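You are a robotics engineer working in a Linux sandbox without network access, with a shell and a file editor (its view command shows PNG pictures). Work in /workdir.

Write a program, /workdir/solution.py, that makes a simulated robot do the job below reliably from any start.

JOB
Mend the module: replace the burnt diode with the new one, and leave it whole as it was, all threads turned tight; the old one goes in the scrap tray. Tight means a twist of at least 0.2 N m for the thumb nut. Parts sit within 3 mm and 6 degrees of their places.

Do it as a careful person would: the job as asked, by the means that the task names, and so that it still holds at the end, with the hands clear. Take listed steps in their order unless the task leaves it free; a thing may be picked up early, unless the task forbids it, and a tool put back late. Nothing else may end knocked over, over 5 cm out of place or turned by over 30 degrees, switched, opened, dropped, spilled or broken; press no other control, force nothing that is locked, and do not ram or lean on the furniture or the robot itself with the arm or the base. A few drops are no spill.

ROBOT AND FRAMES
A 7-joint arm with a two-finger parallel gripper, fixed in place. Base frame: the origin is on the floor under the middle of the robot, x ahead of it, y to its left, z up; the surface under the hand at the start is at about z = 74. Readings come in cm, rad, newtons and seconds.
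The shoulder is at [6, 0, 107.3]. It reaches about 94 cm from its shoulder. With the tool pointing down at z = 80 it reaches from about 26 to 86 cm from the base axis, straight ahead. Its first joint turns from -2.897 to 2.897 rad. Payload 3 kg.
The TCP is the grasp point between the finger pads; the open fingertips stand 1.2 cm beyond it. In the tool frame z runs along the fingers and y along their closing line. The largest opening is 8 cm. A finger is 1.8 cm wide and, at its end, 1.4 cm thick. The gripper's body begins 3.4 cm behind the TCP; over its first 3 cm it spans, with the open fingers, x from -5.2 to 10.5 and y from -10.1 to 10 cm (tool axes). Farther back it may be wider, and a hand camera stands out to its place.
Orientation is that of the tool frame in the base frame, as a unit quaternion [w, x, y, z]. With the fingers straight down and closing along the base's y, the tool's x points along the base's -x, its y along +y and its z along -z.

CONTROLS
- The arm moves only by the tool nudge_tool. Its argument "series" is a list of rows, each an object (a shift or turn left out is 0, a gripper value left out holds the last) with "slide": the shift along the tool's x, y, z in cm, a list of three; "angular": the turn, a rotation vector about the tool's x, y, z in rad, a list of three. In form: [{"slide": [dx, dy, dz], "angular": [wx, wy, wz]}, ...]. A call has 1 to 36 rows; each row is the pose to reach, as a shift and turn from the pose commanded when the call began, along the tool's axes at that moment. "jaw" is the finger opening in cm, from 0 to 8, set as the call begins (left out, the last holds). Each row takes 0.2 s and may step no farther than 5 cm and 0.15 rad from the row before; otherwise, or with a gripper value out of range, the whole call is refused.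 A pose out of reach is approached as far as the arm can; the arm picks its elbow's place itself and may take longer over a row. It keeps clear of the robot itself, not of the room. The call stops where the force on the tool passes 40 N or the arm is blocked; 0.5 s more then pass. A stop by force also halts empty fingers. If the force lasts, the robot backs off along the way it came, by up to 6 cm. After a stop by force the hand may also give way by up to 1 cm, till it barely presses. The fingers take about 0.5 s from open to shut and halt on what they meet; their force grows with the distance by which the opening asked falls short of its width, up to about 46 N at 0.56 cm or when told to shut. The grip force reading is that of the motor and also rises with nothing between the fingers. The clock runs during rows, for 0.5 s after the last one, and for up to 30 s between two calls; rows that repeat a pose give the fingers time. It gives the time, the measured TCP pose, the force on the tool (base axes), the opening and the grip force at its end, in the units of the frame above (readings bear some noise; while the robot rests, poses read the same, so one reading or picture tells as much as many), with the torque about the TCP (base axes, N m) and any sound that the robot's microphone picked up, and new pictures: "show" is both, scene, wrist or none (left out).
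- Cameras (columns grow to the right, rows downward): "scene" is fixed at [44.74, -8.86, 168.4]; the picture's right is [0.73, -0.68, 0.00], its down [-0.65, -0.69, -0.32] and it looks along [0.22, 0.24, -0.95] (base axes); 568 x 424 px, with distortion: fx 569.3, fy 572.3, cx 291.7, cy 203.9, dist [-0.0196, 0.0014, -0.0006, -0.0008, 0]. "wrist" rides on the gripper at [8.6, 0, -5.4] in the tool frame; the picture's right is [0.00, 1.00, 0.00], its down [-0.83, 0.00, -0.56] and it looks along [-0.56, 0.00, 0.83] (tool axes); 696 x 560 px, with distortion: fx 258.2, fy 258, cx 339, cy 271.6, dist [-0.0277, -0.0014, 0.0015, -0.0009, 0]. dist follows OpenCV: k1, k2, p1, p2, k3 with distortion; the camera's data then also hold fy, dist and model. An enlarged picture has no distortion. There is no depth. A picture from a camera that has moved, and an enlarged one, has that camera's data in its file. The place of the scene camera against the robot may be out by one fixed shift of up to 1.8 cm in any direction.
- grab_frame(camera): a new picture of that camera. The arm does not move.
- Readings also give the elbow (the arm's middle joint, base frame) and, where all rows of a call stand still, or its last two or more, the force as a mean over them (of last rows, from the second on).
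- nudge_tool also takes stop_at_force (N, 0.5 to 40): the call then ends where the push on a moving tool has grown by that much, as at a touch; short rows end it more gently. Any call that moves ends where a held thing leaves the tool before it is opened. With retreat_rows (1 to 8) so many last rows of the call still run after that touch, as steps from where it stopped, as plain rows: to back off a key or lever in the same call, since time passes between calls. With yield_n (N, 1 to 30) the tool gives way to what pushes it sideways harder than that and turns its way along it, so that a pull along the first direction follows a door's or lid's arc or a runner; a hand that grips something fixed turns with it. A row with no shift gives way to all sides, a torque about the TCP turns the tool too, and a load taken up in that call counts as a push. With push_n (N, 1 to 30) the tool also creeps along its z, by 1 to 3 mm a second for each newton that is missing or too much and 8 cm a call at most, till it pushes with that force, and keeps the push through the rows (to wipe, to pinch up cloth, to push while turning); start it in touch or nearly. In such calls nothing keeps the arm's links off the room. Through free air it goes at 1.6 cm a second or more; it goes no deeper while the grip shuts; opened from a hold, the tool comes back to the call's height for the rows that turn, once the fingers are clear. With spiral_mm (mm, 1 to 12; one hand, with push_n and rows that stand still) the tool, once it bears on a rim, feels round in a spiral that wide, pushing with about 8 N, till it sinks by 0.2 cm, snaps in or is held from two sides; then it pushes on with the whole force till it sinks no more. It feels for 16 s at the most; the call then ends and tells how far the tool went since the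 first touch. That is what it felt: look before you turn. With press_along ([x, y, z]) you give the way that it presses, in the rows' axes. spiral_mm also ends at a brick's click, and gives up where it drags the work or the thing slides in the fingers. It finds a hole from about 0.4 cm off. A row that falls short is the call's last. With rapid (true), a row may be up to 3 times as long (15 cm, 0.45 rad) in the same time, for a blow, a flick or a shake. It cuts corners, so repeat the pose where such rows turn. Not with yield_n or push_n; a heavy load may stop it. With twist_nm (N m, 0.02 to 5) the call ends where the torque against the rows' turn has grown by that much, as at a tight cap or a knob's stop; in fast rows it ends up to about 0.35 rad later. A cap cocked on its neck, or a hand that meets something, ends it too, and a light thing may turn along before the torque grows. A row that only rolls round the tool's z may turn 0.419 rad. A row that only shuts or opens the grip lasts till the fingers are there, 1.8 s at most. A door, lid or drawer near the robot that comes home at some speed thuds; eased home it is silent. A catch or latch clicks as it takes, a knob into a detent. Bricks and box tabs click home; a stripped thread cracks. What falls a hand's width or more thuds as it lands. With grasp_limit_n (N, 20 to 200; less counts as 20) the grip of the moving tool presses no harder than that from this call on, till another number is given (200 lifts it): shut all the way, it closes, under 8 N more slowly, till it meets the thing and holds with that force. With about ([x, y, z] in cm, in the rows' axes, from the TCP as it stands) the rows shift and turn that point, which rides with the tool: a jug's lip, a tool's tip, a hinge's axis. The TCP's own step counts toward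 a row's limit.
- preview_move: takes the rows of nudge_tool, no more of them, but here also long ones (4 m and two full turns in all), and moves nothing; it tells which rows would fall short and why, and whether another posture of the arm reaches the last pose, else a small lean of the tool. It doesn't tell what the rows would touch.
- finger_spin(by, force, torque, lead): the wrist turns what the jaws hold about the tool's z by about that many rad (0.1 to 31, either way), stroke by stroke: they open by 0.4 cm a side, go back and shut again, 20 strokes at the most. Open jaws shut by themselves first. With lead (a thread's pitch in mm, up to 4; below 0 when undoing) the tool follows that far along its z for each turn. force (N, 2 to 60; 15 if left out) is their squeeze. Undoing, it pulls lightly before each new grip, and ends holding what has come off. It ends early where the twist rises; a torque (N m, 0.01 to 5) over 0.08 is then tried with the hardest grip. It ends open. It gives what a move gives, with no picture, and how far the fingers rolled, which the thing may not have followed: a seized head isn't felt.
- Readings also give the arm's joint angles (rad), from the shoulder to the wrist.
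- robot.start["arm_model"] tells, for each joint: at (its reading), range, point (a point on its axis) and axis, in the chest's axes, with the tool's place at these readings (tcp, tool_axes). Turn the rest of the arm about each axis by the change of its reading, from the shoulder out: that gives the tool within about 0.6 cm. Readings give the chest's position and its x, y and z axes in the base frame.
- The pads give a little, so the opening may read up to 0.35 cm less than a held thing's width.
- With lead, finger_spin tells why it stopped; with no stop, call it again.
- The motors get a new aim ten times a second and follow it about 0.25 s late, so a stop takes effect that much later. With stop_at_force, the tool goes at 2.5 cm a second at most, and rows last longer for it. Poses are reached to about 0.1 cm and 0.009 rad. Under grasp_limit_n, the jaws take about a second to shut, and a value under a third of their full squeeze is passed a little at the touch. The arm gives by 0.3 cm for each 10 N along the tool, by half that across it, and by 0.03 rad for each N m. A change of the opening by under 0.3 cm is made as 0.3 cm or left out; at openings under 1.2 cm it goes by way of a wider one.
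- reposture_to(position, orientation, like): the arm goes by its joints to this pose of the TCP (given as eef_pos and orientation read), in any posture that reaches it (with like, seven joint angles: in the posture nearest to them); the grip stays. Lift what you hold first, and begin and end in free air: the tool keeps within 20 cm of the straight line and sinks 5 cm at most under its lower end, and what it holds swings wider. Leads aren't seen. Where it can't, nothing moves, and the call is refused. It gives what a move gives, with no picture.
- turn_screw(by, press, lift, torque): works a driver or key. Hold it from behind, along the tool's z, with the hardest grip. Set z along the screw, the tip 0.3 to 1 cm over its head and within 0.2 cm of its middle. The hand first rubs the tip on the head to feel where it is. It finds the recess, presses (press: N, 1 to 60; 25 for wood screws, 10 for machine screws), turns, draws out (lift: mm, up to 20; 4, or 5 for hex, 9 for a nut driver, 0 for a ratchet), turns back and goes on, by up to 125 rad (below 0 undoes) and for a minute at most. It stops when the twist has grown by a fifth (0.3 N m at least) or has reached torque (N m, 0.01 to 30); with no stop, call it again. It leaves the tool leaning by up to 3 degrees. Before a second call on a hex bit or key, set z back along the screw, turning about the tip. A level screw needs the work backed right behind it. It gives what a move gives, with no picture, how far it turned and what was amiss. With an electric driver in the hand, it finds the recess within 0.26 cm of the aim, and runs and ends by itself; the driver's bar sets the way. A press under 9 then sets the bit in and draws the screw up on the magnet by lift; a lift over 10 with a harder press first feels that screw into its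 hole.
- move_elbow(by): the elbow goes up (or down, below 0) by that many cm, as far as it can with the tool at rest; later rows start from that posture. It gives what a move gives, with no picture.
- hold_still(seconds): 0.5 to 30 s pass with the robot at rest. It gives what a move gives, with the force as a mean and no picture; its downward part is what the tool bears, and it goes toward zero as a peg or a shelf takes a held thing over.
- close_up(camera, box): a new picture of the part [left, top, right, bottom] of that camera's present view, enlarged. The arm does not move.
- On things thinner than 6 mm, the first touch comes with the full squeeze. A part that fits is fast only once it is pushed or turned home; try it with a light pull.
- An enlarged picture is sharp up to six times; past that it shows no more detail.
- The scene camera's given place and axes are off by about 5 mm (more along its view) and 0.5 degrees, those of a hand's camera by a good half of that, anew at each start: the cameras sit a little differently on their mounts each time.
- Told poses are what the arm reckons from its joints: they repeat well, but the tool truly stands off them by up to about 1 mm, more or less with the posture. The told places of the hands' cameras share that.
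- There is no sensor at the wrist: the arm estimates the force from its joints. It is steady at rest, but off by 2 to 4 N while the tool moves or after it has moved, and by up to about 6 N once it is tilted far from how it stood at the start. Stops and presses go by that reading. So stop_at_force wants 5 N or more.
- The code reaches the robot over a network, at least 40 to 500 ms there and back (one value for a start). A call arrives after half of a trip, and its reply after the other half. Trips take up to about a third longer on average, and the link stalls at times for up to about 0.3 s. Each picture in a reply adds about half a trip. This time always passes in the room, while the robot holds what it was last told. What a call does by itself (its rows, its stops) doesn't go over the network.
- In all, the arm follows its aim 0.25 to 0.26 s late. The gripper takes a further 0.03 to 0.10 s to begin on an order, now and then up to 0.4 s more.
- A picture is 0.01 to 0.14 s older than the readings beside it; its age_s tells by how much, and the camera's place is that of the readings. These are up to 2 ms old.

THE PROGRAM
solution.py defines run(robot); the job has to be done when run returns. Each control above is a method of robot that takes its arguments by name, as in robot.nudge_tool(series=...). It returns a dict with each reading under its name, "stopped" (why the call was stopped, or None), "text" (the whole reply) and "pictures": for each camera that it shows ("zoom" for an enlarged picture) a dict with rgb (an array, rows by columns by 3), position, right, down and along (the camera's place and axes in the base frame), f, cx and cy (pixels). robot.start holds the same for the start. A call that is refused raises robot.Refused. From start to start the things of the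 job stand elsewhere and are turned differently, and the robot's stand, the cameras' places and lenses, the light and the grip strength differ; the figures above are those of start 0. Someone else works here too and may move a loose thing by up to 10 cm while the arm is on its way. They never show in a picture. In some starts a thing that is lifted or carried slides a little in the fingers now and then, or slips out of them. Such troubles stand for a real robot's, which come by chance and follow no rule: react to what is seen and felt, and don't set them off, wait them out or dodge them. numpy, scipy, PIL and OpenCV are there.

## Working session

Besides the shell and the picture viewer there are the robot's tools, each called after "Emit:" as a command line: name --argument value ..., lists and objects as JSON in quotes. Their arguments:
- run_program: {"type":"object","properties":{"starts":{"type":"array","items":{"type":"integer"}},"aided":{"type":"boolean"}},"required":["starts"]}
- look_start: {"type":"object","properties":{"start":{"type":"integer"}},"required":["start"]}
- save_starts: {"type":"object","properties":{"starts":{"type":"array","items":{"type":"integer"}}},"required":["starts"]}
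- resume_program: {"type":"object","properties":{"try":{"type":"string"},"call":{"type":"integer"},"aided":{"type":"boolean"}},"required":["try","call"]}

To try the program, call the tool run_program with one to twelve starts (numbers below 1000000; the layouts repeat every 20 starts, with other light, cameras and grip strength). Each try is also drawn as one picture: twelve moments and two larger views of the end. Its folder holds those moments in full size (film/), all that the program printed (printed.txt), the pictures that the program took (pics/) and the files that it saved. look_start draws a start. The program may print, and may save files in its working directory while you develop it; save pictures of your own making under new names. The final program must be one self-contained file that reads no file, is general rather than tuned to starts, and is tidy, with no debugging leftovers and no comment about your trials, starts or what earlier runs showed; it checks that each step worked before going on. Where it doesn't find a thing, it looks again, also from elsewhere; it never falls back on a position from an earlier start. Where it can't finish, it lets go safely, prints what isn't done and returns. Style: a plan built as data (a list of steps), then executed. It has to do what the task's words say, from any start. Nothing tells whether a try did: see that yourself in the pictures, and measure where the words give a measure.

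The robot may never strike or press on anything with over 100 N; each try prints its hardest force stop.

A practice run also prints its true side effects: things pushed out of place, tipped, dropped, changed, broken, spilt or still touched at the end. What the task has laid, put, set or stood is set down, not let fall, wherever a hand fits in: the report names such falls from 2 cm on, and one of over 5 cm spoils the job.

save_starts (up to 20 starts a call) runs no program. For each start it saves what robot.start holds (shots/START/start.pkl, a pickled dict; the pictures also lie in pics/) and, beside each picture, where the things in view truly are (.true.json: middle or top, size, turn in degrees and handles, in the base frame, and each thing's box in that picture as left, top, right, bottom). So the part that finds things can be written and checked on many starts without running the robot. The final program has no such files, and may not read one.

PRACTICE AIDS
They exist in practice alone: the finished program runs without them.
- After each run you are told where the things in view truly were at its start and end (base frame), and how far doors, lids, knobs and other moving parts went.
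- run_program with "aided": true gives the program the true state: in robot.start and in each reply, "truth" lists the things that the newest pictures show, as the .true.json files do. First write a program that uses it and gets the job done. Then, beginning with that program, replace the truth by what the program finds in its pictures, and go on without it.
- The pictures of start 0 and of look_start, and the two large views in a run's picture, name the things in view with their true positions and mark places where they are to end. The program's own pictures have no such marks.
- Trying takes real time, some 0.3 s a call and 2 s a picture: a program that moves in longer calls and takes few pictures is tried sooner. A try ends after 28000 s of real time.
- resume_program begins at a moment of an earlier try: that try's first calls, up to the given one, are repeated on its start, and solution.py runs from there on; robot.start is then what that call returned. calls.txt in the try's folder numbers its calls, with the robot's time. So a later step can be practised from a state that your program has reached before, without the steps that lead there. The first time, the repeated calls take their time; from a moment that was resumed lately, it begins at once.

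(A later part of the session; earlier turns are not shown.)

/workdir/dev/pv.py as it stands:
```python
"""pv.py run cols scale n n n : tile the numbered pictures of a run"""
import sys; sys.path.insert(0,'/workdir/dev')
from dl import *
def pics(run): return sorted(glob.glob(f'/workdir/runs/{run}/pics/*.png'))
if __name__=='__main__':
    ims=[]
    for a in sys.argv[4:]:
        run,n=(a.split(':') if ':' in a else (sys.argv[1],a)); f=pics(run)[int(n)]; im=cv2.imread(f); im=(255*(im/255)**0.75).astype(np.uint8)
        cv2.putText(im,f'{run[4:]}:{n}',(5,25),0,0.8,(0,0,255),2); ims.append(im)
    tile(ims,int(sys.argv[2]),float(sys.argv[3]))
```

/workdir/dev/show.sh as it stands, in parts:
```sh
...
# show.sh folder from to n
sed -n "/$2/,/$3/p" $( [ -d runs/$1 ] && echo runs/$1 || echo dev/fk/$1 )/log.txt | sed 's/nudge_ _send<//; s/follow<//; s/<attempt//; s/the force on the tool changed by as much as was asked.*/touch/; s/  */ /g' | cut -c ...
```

Emit:
run_program --starts '[152,155,156,158,159,160,161,162,163,166,168,172]' --aided true

```text
start 152: the program ran to its end; ended at 763 s after 308 calls; force stops 1, the hardest at 40 N; side effects: none; picture: runs/048_start152/film.png
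truly, at the start (base frame, cm): upturned module middle [62.0, 24.6, 77.1], turned -91.0 degrees; diode box lid middle [62.0, 24.6, 77.8], turned -91.0 degrees; diode middle [80.3, 40.9, 75.3], turned -144.0 degrees; thumb nut middle [62.1, 29.6, 80.1], turned -91.0 degrees; thumb nut middle [61.9, 19.6, 80.1], turned -91.0 degrees; scrap tray top [68.8, -2.2, 74.4], turned -90.0 degrees; scrap tray middle [68.8, -2.2, 75.4], turned -90.0 degrees
truly, at the end (base frame, cm): upturned module middle [62.3, 25.3, 77.1], turned -91.0 degrees; diode box lid middle [62.3, 25.3, 77.8], turned -91.0 degrees; thumb nut middle [62.4, 30.3, 80.1], turned 46.0 degrees; thumb nut middle [62.1, 20.3, 80.1], turned 49.0 degrees; burnt diode middle [67.9, -1.1, 75.0], turned -136.0 degrees; scrap tray top [68.9, -2.2, 74.4], turned -90.0 degrees; scrap tray middle [68.9, -2.2, 75.4], turned -90.0 degrees; diode holder middle [70.8, 47.8, 74.8], turned -90.0 degrees
759s screw the first thumb nut on: The module is mended.
762s screw the first thumb nut on: END cpu 21s mem 245

start 155: the program ran to its end; ended at 701 s after 298 calls; force stops 0; side effects: none; picture: runs/048_start155/film.png
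truly, at the start (base frame, cm): upturned module middle [36.7, 56.7, 77.1], turned -50.0 degrees; diode box lid middle [36.7, 56.7, 77.8], turned -50.0 degrees; diode middle [23.6, 81.6, 75.3], turned 30.0 degrees; thumb nut middle [33.5, 60.6, 80.1], turned -50.0 degrees; thumb nut middle [39.9, 52.9, 80.1], turned -50.0 degrees; scrap tray top [53.7, 36.5, 74.4], turned -45.0 degrees; scrap tray middle [53.7, 36.5, 75.4], turned -45.0 degrees
truly, at the end (base frame, cm): upturned module middle [36.6, 56.8, 77.1], turned -50.0 degrees; diode box lid middle [36.7, 56.9, 77.8], turned -50.0 degrees; thumb nut middle [33.4, 60.7, 80.1], turned 90.0 degrees; thumb nut middle [39.8, 53.0, 80.1], turned 117.0 degrees; burnt diode middle [52.1, 36.3, 75.0], turned -92.0 degrees; scrap tray top [53.7, 36.5, 74.4], turned -45.0 degrees; scrap tray middle [53.7, 36.5, 75.4], turned -45.0 degrees; diode holder middle [19.8, 73.3, 74.8], turned -45.0 degrees; leaflet middle [53.0, 80.2, 87.3], turned -51.0 degrees
698s screw the first thumb nut on: The module is mended.
701s screw the first thumb nut on: END cpu 20s mem 247

start 156: the program ran to its end; ended at 1014 s after 389 calls; force stops 0; side effects: none; picture: runs/048_start156/film.png
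truly, at the start (base frame, cm): upturned module middle [42.1, 56.3, 77.1], turned -40.0 degrees; diode box lid middle [42.1, 56.3, 77.8], turned -40.0 degrees; diode middle [24.8, 80.7, 75.3], turned 79.0 degrees; thumb nut middle [38.2, 59.6, 80.1], turned -40.0 degrees; thumb nut middle [45.9, 53.1, 80.1], turned -40.0 degrees; scrap tray top [64.3, 40.0, 74.4], turned -45.0 degrees; scrap tray middle [64.3, 40.0, 75.4], turned -45.0 degrees
truly, at the end (base frame, cm): upturned module middle [42.3, 56.3, 77.1], turned -40.0 degrees; diode box lid middle [42.3, 56.3, 77.8], turned -40.0 degrees; thumb nut middle [38.5, 59.5, 80.1], turned -145.0 degrees; thumb nut middle [46.1, 53.1, 80.1], turned 97.0 degrees; burnt diode middle [63.0, 39.7, 75.0], turned -88.0 degrees; scrap tray top [64.4, 40.1, 74.4], turned -45.0 degrees; scrap tray middle [64.4, 40.1, 75.4], turned -45.0 degrees; diode holder middle [30.4, 76.8, 74.8], turned -45.0 degrees
147s take off the first thumb nut:   trouble: it slipped out of the fingers
739s screw the first thumb nut on:   trouble: it slipped out of the fingers
1010s screw the first thumb nut on: The module is mended.
1014s screw the first thumb nut on: END cpu 65s mem 252

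start 158: the program ran to its end; ended at 904 s after 355 calls; force stops 0; side effects: none; picture: runs/048_start158/film.png
truly, at the start (base frame, cm): upturned module middle [32.2, 44.3, 77.1], turned -51.0 degrees; diode box lid middle [32.2, 44.3, 77.8], turned -51.0 degrees; diode middle [30.0, 79.6, 75.3], turned -70.0 degrees; thumb nut middle [29.0, 48.2, 80.1], turned -51.0 degrees; thumb nut middle [35.3, 40.5, 80.1], turned -51.0 degrees; scrap tray top [53.7, 29.4, 74.4], turned -45.0 degrees; scrap tray middle [53.7, 29.4, 75.4], turned -45.0 degrees
truly, at the end (base frame, cm): upturned module middle [32.4, 44.2, 77.1], turned -51.0 degrees; diode box lid middle [32.4, 44.3, 77.8], turned -51.0 degrees; thumb nut middle [29.2, 48.1, 80.1], turned 76.0 degrees; thumb nut middle [35.5, 40.4, 80.1], turned 112.0 degrees; burnt diode middle [52.2, 29.0, 75.0], turned -91.0 degrees; scrap tray top [53.8, 29.5, 74.4], turned -45.0 degrees; scrap tray middle [53.8, 29.5, 75.4], turned -45.0 degrees; diode holder middle [19.8, 66.2, 74.8], turned -45.0 degrees
900s screw the first thumb nut on: The module is mended.
904s screw the first thumb nut on: END cpu 50s mem 245

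start 159: the program ran to its end; ended at 754 s after 314 calls; force stops 0; side effects: none; picture: runs/048_start159/film.png
truly, at the start (base frame, cm): upturned module middle [34.0, 66.6, 77.1], turned -47.0 degrees; diode box lid middle [34.0, 66.6, 77.8], turned -47.0 degrees; diode middle [15.6, 80.3, 75.3], turned 153.0 degrees; thumb nut middle [30.6, 70.2, 80.1], turned -47.0 degrees; thumb nut middle [37.4, 62.9, 80.1], turned -47.0 degrees; scrap tray top [53.7, 50.6, 74.4], turned -45.0 degrees
truly, at the end (base frame, cm): upturned module middle [33.6, 66.1, 77.1], turned -46.0 degrees; diode box lid middle [33.7, 66.2, 77.8], turned -46.0 degrees; thumb nut middle [30.2, 69.8, 80.1], turned 122.0 degrees; thumb nut middle [37.1, 62.5, 80.1], turned 123.0 degrees; burnt diode middle [54.0, 50.8, 75.7], turned -90.0 degrees; scrap tray top [53.8, 50.7, 74.4], turned -45.0 degrees; scrap tray middle [53.8, 50.7, 75.4], turned -45.0 degrees; diode holder middle [19.8, 87.4, 74.8], turned -45.0 degrees
253s take off the lid:   trouble: it slipped out of the fingers
750s screw the first thumb nut on: The module is mended.
754s screw the first thumb nut on: END cpu 24s mem 271

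start 160: the program ran to its end; ended at 735 s after 300 calls; force stops 0; side effects: none; picture: runs/048_start160/film.png
truly, at the start (base frame, cm): upturned module middle [63.1, 10.0, 77.1], turned -84.0 degrees; diode box lid middle [63.1, 10.0, 77.8], turned -84.0 degrees; diode middle [70.5, 41.1, 75.3], turned -135.0 degrees; thumb nut middle [62.6, 14.9, 80.1], turned -84.0 degrees; thumb nut middle [63.7, 5.0, 80.1], turned -84.0 degrees; scrap tray top [63.8, -17.2, 74.4], turned -90.0 degrees; scrap tray middle [63.8, -17.2, 75.4], turned -90.0 degrees
truly, at the end (base frame, cm): upturned module middle [63.0, 9.7, 77.1], turned -83.0 degrees; diode box lid middle [63.1, 9.7, 77.8], turned -83.0 degrees; thumb nut middle [62.5, 14.7, 80.1], turned 95.0 degrees; thumb nut middle [63.6, 4.7, 80.1], turned 25.0 degrees; burnt diode middle [62.7, -16.2, 75.0], turned -135.0 degrees; scrap tray top [63.8, -17.2, 74.4], turned -90.0 degrees; scrap tray middle [63.8, -17.2, 75.4], turned -90.0 degrees; diode holder middle [65.8, 32.8, 74.8], turned -90.0 degrees
732s screw the first thumb nut on: The module is mended.
735s screw the first thumb nut on: END cpu 22s mem 243

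start 161: the program ran to its end; ended at 738 s after 300 calls; force stops 0; side effects: none; picture: runs/048_start161/film.png
truly, at the start (base frame, cm): upturned module middle [33.3, 59.3, 77.1], turned -43.0 degrees; diode box lid middle [33.3, 59.3, 77.8], turned -43.0 degrees; diode middle [0.9, 63.3, 75.3], turned -71.0 degrees; thumb nut middle [29.6, 62.7, 80.1], turned -43.0 degrees; thumb nut middle [36.9, 55.9, 80.1], turned -43.0 degrees; scrap tray top [50.2, 40.0, 74.4], turned -45.0 degrees; diode holder middle [16.2, 76.8, 74.8], turned -45.0 degrees; scrap tray middle [50.2, 40.0, 75.4], turned -45.0 degrees
truly, at the end (base frame, cm): upturned module middle [33.3, 58.8, 77.1], turned -44.0 degrees; diode box lid middle [33.3, 58.9, 77.8], turned -44.0 degrees; thumb nut middle [29.6, 62.3, 80.1], turned -54.0 degrees; thumb nut middle [36.9, 55.4, 80.1], turned 125.0 degrees; burnt diode middle [50.1, 39.7, 75.7], turned -91.0 degrees; scrap tray top [50.3, 40.1, 74.4], turned -45.0 degrees; scrap tray middle [50.3, 40.1, 75.4], turned -45.0 degrees; diode holder middle [16.2, 76.8, 74.8], turned -45.0 degrees; leaflet middle [47.6, 80.4, 87.3], turned -41.0 degrees
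735s screw the first thumb nut on: The module is mended.
738s screw the first thumb nut on: END cpu 23s mem 243

start 162: the program ran to its end; ended at 872 s after 345 calls; force stops 0; side effects: none; picture: runs/048_start162/film.png
truly, at the start (base frame, cm): upturned module middle [36.6, 55.3, 77.1], turned -49.0 degrees; diode box lid middle [36.6, 55.3, 77.8], turned -49.0 degrees; diode middle [17.4, 71.7, 75.3], turned -33.0 degrees; thumb nut middle [33.3, 59.0, 80.1], turned -49.0 degrees; thumb nut middle [39.9, 51.5, 80.1], turned -49.0 degrees; scrap tray top [57.3, 40.0, 74.4], turned -45.0 degrees
truly, at the end (base frame, cm): upturned module middle [36.4, 55.4, 77.1], turned -49.0 degrees; diode box lid middle [36.5, 55.6, 77.8], turned -49.0 degrees; thumb nut middle [33.2, 59.2, 80.1], turned 85.0 degrees; thumb nut middle [39.7, 51.7, 80.1], turned 119.0 degrees; burnt diode middle [57.2, 39.6, 75.7], turned -91.0 degrees; scrap tray top [57.3, 40.1, 74.4], turned -45.0 degrees; scrap tray middle [57.3, 40.1, 75.4], turned -45.0 degrees; diode holder middle [23.3, 76.8, 74.8], turned -45.0 degrees
271s take off the lid:   trouble: it slipped out of the fingers
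308s take off the lid:   trouble: it slipped out of the fingers
868s screw the first thumb nut on: The module is mended.
872s screw the first thumb nut on: END cpu 34s mem 280

start 163: the program ran to its end; ended at 723 s after 304 calls; force stops 0; side effects: none; picture: runs/048_start163/film.png
truly, at the start (base frame, cm): upturned module middle [38.8, 43.2, 77.1], turned -45.0 degrees; diode box lid middle [38.8, 43.2, 77.8], turned -45.0 degrees; diode middle [29.7, 72.5, 75.3], turned 159.0 degrees; thumb nut middle [35.2, 46.7, 80.1], turned -45.0 degrees; thumb nut middle [42.3, 39.6, 80.1], turned -45.0 degrees; scrap tray top [60.8, 29.4, 74.4], turned -45.0 degrees; scrap tray middle [60.8, 29.4, 75.4], turned -45.0 degrees
truly, at the end (base frame, cm): upturned module middle [38.9, 43.5, 77.1], turned -45.0 degrees; diode box lid middle [39.0, 43.6, 77.8], turned -45.0 degrees; thumb nut middle [35.3, 47.1, 80.1], turned 122.0 degrees; thumb nut middle [42.4, 40.0, 80.1], turned 102.0 degrees; burnt diode middle [59.0, 29.0, 75.0], turned -90.0 degrees; scrap tray top [60.8, 29.4, 74.4], turned -45.0 degrees; scrap tray middle [60.8, 29.4, 75.4], turned -45.0 degrees; diode holder middle [26.9, 66.2, 74.8], turned -45.0 degrees
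719s screw the first thumb nut on: The module is mended.
723s screw the first thumb nut on: END cpu 24s mem 245

start 166: the program ran to its end; ended at 803 s after 308 calls; force stops 0; side effects: none; picture: runs/048_start166/film.png
truly, at the start (base frame, cm): upturned module middle [43.0, 57.3, 77.1], turned -47.0 degrees; diode box lid middle [43.0, 57.3, 77.8], turned -47.0 degrees; diode middle [24.2, 80.4, 75.3], turned 157.0 degrees; thumb nut middle [39.5, 61.0, 80.1], turned -47.0 degrees; thumb nut middle [46.4, 53.7, 80.1], turned -47.0 degrees; scrap tray top [64.3, 40.0, 74.4], turned -45.0 degrees; scrap tray middle [64.3, 40.0, 75.4], turned -45.0 degrees
truly, at the end (base frame, cm): upturned module middle [42.8, 56.9, 77.1], turned -47.0 degrees; diode box lid middle [42.9, 56.9, 77.8], turned -47.0 degrees; thumb nut middle [39.4, 60.5, 80.1], turned 147.0 degrees; thumb nut middle [46.2, 53.2, 80.1], turned 105.0 degrees; burnt diode middle [64.2, 40.0, 75.7], turned -89.0 degrees; scrap tray top [64.4, 40.1, 74.4], turned -45.0 degrees; scrap tray middle [64.4, 40.1, 75.4], turned -45.0 degrees; diode holder middle [30.4, 76.8, 74.8], turned -45.0 degrees
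799s screw the first thumb nut on: The module is mended.
803s screw the first thumb nut on: END cpu 24s mem 245

start 168: the program ran to its end; ended at 728 s after 298 calls; force stops 0; side effects: none; picture: runs/048_start168/film.png
truly, at the start (base frame, cm): upturned module middle [31.2, 49.5, 77.1], turned -52.0 degrees; diode box lid middle [31.2, 49.5, 77.8], turned -52.0 degrees; diode middle [37.6, 68.7, 75.3], turned 134.0 degrees; thumb nut middle [28.2, 53.4, 80.1], turned -52.0 degrees; thumb nut middle [34.3, 45.5, 80.1], turned -52.0 degrees; scrap tray top [53.7, 36.5, 74.4], turned -45.0 degrees; scrap tray middle [53.7, 36.5, 75.4], turned -45.0 degrees
truly, at the end (base frame, cm): upturned module middle [31.0, 49.6, 77.1], turned -52.0 degrees; diode box lid middle [31.1, 49.6, 77.8], turned -52.0 degrees; thumb nut middle [28.0, 53.5, 80.1], turned 89.0 degrees; thumb nut middle [34.1, 45.7, 80.1], turned 101.0 degrees; burnt diode middle [52.8, 36.2, 75.0], turned -80.0 degrees; scrap tray top [53.8, 36.5, 74.4], turned -45.0 degrees; scrap tray middle [53.8, 36.5, 75.4], turned -45.0 degrees; diode holder middle [19.8, 73.3, 74.8], turned -45.0 degrees
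724s screw the first thumb nut on: The module is mended.
728s screw the first thumb nut on: END cpu 21s mem 249

start 172: the program ran to its end; ended at 836 s after 309 calls; force stops 0; side effects: none; picture: runs/048_start172/film.png
truly, at the start (base frame, cm): upturned module middle [62.0, 24.6, 77.1], turned -91.0 degrees; diode box lid middle [62.0, 24.6, 77.8], turned -91.0 degrees; diode middle [80.3, 40.9, 75.3], turned -144.0 degrees; thumb nut middle [62.1, 29.6, 80.1], turned -91.0 degrees; thumb nut middle [61.9, 19.6, 80.1], turned -91.0 degrees; scrap tray top [68.8, -2.2, 74.4], turned -90.0 degrees
truly, at the end (base frame, cm): upturned module middle [62.1, 25.0, 77.1], turned -92.0 degrees; diode box lid middle [62.1, 25.0, 77.8], turned -92.0 degrees; thumb nut middle [62.3, 30.0, 80.1], turned 61.0 degrees; thumb nut middle [61.9, 20.0, 80.1], turned 62.0 degrees; burnt diode middle [70.0, -3.4, 75.0], turned -135.0 degrees; scrap tray top [68.8, -2.2, 74.4], turned -90.0 degrees; scrap tray middle [68.8, -2.2, 75.4], turned -90.0 degrees; diode holder middle [70.8, 47.8, 74.8], turned -90.0 degrees
832s screw the first thumb nut on: The module is mended.
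836s screw the first thumb nut on: END cpu 20s mem 243
```

```bash
cd /workdir; grep -B5 -A4 "passed its limit" runs/048_start152/log.txt | sed 's/nudge_ _send<//; s/follow<//; s/the force on the tool changed by as much as was asked.*/touch/;s/  */ /g' | cut -c1-260; echo; grep ">>>>\|put .* \(note\|leave\|lose\)" runs/048_start158/log.txt | sed 's/  */ /g' | cut -c1-150 | head -40
```

```text
[ 535.7 #231] put second nut check_in_hand<hover<bring hand [ 62.23 20.41 82.03 0.05 -0.41 -91.26] err [0.13 0.12 0.08] yaw 177.7 tilt 0
[ 535.7 #232] fit confirm_module<seat<start_thread pic [59] share 0.66 change [-0.02 -0.01 0. 0. 0. 0. ] 0.1s
[ 537.6 #233] move 2 {} [61.82 20.25 83.53] F [0.5, 0.3, -0.6] w 2.61 45.5 q7 -2.405
[ 540.1 #234] feel 13 {'stop_at_force': 6.0} [61.82 20.17 81.8 ] F [-0.8, 0.3, -0.4] w 2.61 46.2 q7 -2.389 stopped in row 9: touch
[ 541.6 #235] feel 7 {'stop_at_force': 6.0} [61.83 20.19 81.81] F [0.9, -1.1, -0.5] w 2.61 46.0 q7 -2.388 stopped in row 4: touch
[ 542.8 #236] nudge_ press_down<seat<start_thread 10 {'press_along': [0.004043478391287522, 0.003955489741823033, 0.9999840020637338], 'push_n': 8} [61.79 20.14 81.51] F [0.8, -0.3, -1.5] w 2.61 46.5 q7 -2.386 stopped in row 3: the force on the tool passed its
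[ 542.8 #236] put module start_thread<screw_on<attempt [ 62.09 25.24 74. -0. -0. -91.07] err [0.09 0.04 0.05] yaw -0.1 tilt 0
[ 547.5 #237] start_thread 20 {} [62.14 20.35 81.48] F [-2.2, -3.3, 3.1] w 2.61 46.5 q7 0.061
[ 550.5 #238] start_thread 11 {} [62.12 20.18 81.46] F [-4.3, 2.5, 1.3] w 2.61 45.8 q7 1.395
[ 550.5 #238] put second nut start_thread<screw_on<attempt hand [ 61.99 20.24 79.93 -0. -0. -91.07] err [-0.11 -0.06 -0.02] yaw 62.9 tilt 0

[ 0.0 #0] >>>> survey the table
[ 25.9 #18] >>>> find the scrap tray
[ 25.9 #18] >>>> find the new diode
[ 185.7 #83] put new diode note<_identify<find [ 30.16 79.55 74. -0. -0. -70.29] err [ 0.16 -0.05 0.05] yaw -0.3 tilt 0
[ 185.7 #83] >>>> take off the first thumb nut
[ 288.8 #113] put first nut leave<set_down<put_aside [20.28 48.77 74.6 0. 0. 98.7 ] err [ 0.08 -0.13 -0.05] yaw 176.7 tilt 0
[ 292.5 #115] >>>> take off the second thumb nut
[ 393.2 #145] put second nut leave<set_down<put_aside [ 36.73 33.1 74.6 -0. -0. -171.12] err [ 0.03 -0. -0.05] yaw 170.9 tilt 0
[ 397.0 #147] >>>> take off the lid
[ 421.1 #158] put lid leave<set_down<put_aside [ 11.12 62.51 74. 0. 0. -51.51] err [ 0.12 -0.09 0. ] yaw -0.5 tilt 0
[ 424.9 #160] >>>> look at the heat sink
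[ 432.5 #164] >>>> take off the heat sink
[ 458.3 #175] put heat sink leave<set_down<put_aside [ 40.67 22.81 74. -0. -0. -141.78] err [0.07 0.01 0. ] yaw -0.8 tilt 1
[ 462.0 #177] >>>> look at the diodes
[ 470.1 #181] >>>> put the burnt diode in the scrap tray
[ 497.0 #193] put burnt diode leave<scrap<attempt [ 53.74 29.06 74.4 -0. -0. -90.88] err [ 0.04 0.06 -0.05] yaw 0.1 tilt 1
[ 518.1 #203] put burnt diode note<_identify<find [ 53.55 28.92 75. 68.76 -70.08 -70.08] err [ 0.01 -0.05 0. ] yaw -0.1 tilt 90
[ 518.1 #203] >>>> plug in the new diode
[ 569.5 #225] >>>> put the heat sink back
[ 611.0 #247] >>>> put the lid back
[ 653.6 #269] >>>> screw the second thumb nut on tight
[ 773.0 #310] >>>> screw the first thumb nut on tight
[ 900.5 #354] >>>> The module is mended.
[ 904.2 #355] >>>> END cpu 50s mem 245
```

```bash
cd /workdir; sed -n '/find the new diode/,/take off the first/p' runs/048_start158/log.txt | grep -v "_fit_seated" | sed 's/nudge_ _send<//; s/follow<//;s/  */ /g; s/ F \[.*//; s/change.*//' | awk '/fit _id/{c++; if(c%6!=1) next} {print}' | cut -c1-110 | head -60; grep "put leaflet\|put holder\|map_table" runs/048_start158/log.txt | sed 's/  */ /g' | cut -c1-150; cd dev; python pv.py 048_start158 2 0.9 5 7 9 11
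```

```text
[ 25.9 #18] >>>> find the new diode
[ 32.1 #19] _cross 15 {'jaw': 8.0} [22.9 62.67 86.5 ]
[ 36.2 #21] _cross 14 {'jaw': 8.0} [22.93 62.7 86.56]
[ 42.9 #23] _cross 14 {'jaw': 8.0} [21.66 62.86 84.73]
[ 46.9 #25] _cross 14 {'jaw': 8.0} [21.58 62.84 84.66]
[ 46.9 #26] fit _identify<find<locate pic [16, 17] share 0.29 
[ 46.9 #26] fit _identify<find<locate pic [16, 17] share 0.19 
[ 53.3 #27] _cross 15 {'jaw': 8.0} [24.43 59.41 85.53]
[ 57.3 #29] _cross 14 {'jaw': 8.0} [24.39 59.38 85.56]
[ 57.3 #30] fit _identify<find<locate pic [18, 19] share 0.15 
[ 63.1 #31] _cross 14 {'jaw': 8.0} [22.84 62.72 90.53]
[ 67.2 #33] _cross 14 {'jaw': 8.0} [22.92 62.72 90.56]
[ 73.7 #35] _cross 14 {'jaw': 8.0} [22.98 58.19 85.66]
[ 77.7 #37] _cross 14 {'jaw': 8.0} [22.95 58.2 85.71]
[ 83.3 #39] _cross 14 {'jaw': 8.0} [26.07 60.33 85.31]
[ 87.3 #41] _cross 14 {'jaw': 8.0} [26.05 60.35 85.31]
[ 87.3 #42] fit _identify<find<locate pic [24, 25] share 0.07 
[ 92.8 #43] _cross 14 {'jaw': 8.0} [21.2 56.73 85.73]
[ 96.8 #45] _cross 14 {'jaw': 8.0} [21.29 56.87 85.72]
[ 96.8 #46] fit _identify<find<locate pic [26, 27] share 0.05 
[ 102.3 #47] _cross 14 {'jaw': 8.0} [22.9 62.73 95.56]
[ 106.3 #49] _cross 14 {'jaw': 8.0} [22.87 62.72 95.54]
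[ 113.1 #51] _cross 14 {'jaw': 8.0} [17.75 47.94 84.57]
[ 117.2 #53] _cross 14 {'jaw': 8.0} [17.72 47.89 84.53]
[ 117.2 #54] fit _identify<find<locate pic [30, 31] share 0.50 
[ 123.2 #55] _cross 15 {'jaw': 8.0} [24.53 59.43 85.91]
[ 127.2 #57] _cross 14 {'jaw': 8.0} [24.54 59.45 86. ]
[ 127.2 #58] fit _identify<find<locate pic [32, 33] share 0.06 
[ 133.4 #60] _cross 14 {'jaw': 8.0} [26.77 63.2 87.53]
[ 137.5 #62] _cross 14 {'jaw': 8.0} [26.67 63.26 87.54]
[ 144.2 #64] _cross 15 {'jaw': 8.0} [30.21 62.75 85.88]
[ 148.2 #66] _cross 14 {'jaw': 8.0} [30.19 62.74 85.9 ]
[ 154.0 #68] _cross 13 {'jaw': 8.0} [12.6 49.22 87.51]
[ 158.0 #70] _cross 14 {'jaw': 8.0} [12.63 49.27 87.5 ]
[ 164.1 #72] _cross 15 {'jaw': 8.0} [18.13 47.14 84.89]
[ 168.2 #74] _cross 14 {'jaw': 8.0} [18.09 47.19 84.9 ]
[ 168.2 #75] fit _identify<find<locate pic [41, 42] share 0.58 
[ 168.2 #75] fit _identify<find<locate pic [41, 42] share 0.53 
[ 174.3 #76] _cross 14 {'jaw': 8.0} [25.34 76.16 87.51]
[ 177.5 #78] _cross 10 {'jaw': 8.0} [30.03 71.99 87.56]
[ 182.5 #80] _cross 10 {'jaw': 8.0} [25.46 75.79 84.44]
[ 185.7 #82] _cross 10 {'jaw': 8.0} [30.09 69.48 84.38]
[ 185.7 #83] fit _identify<find<locate pic [45, 46] share 0.58 
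[ 185.7 #83] put new diode note<_identify<find [ 30.16 79.55 74. -0. -0. -70.29] err [ 0.16 -0.05 0.05] yaw -0
[ 185.7 #83] >>>> take off the first thumb nut
[ 25.9 #18] colours map_table<survey<survey [5, 7, 9, 11] 0.46 [ 52.1 59.93 74. 0. 0. -40.77]
[ 25.9 #18] put leaflet map_table<survey<survey [ 52.1 59.93 74. 0. 0. -40.77] err [ 0.5 -0.26 -0.05] yaw 0.2 tilt 0
[ 25.9 #18] colours spot_large<map_table<survey [5] 0.75 [ 53.7 29.1 74. 0. 0. -43.79]
[ 25.9 #18] colours spot_large<map_table<survey [7] 0.62 [ 53.89 28.95 74. 0. 0. -43.28]
[ 25.9 #18] colours spot_large<map_table<survey [11] 0.81 [ 53.74 29.06 74. 0. 0. -45.88]
[ 25.9 #18] put scrap tray spot_large<map_table<survey [ 53.74 29.06 74. 0. 0. -45.88] err [ 0.04 -0.34 0. ] yaw -0.9 tilt 0
[ 25.9 #18] colours spot_large<map_table<survey [7] 0.65 [ 19.94 66.75 74. 0. 0. -49.54]
[ 25.9 #18] colours spot_large<map_table<survey [11] 0.85 [ 20.06 66.32 74. 0. 0. -45.62]
[ 25.9 #18] put holder spot_large<map_table<survey [ 20.06 66.32 74. 0. 0. -45.62] err [0.26 0.12 0. ] yaw -0.6 tilt 0
```

View /workdir/dev/t.png

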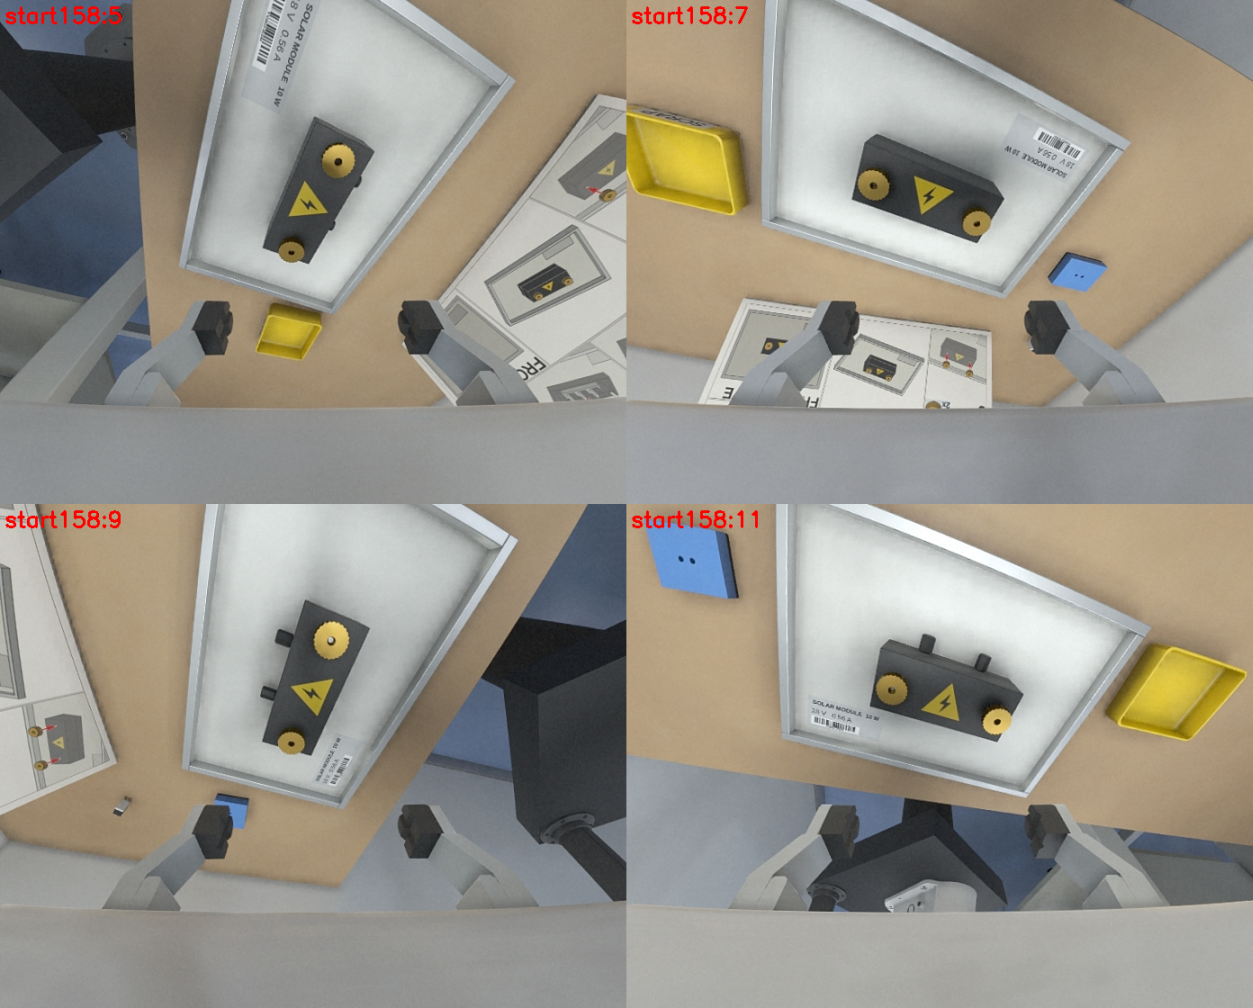

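```bash
cd /workdir; wc -l src/*.py; cat dev/mk.sh; awk 'length>120 {print FILENAME": "FNR": "length}' src/*.py
```

```text
   131 src/a_geometry.py
   293 src/b_shapes.py
   423 src/c_vision.py
   213 src/d_arm.py
   430 src/e_bench.py
   342 src/f_eyes.py
   423 src/g_job.py
  2255 total
#!/bin/bash
cd /workdir; cat src/*.py $1 dev/wrap.py > solution.py; python -c "import ast;ast.parse(open('solution.py').read())"
src/e_bench.py: 104: 126
src/e_bench.py: 281: 129
src/e_bench.py: 294: 122
src/e_bench.py: 406: 122
src/f_eyes.py: 303: 126
```

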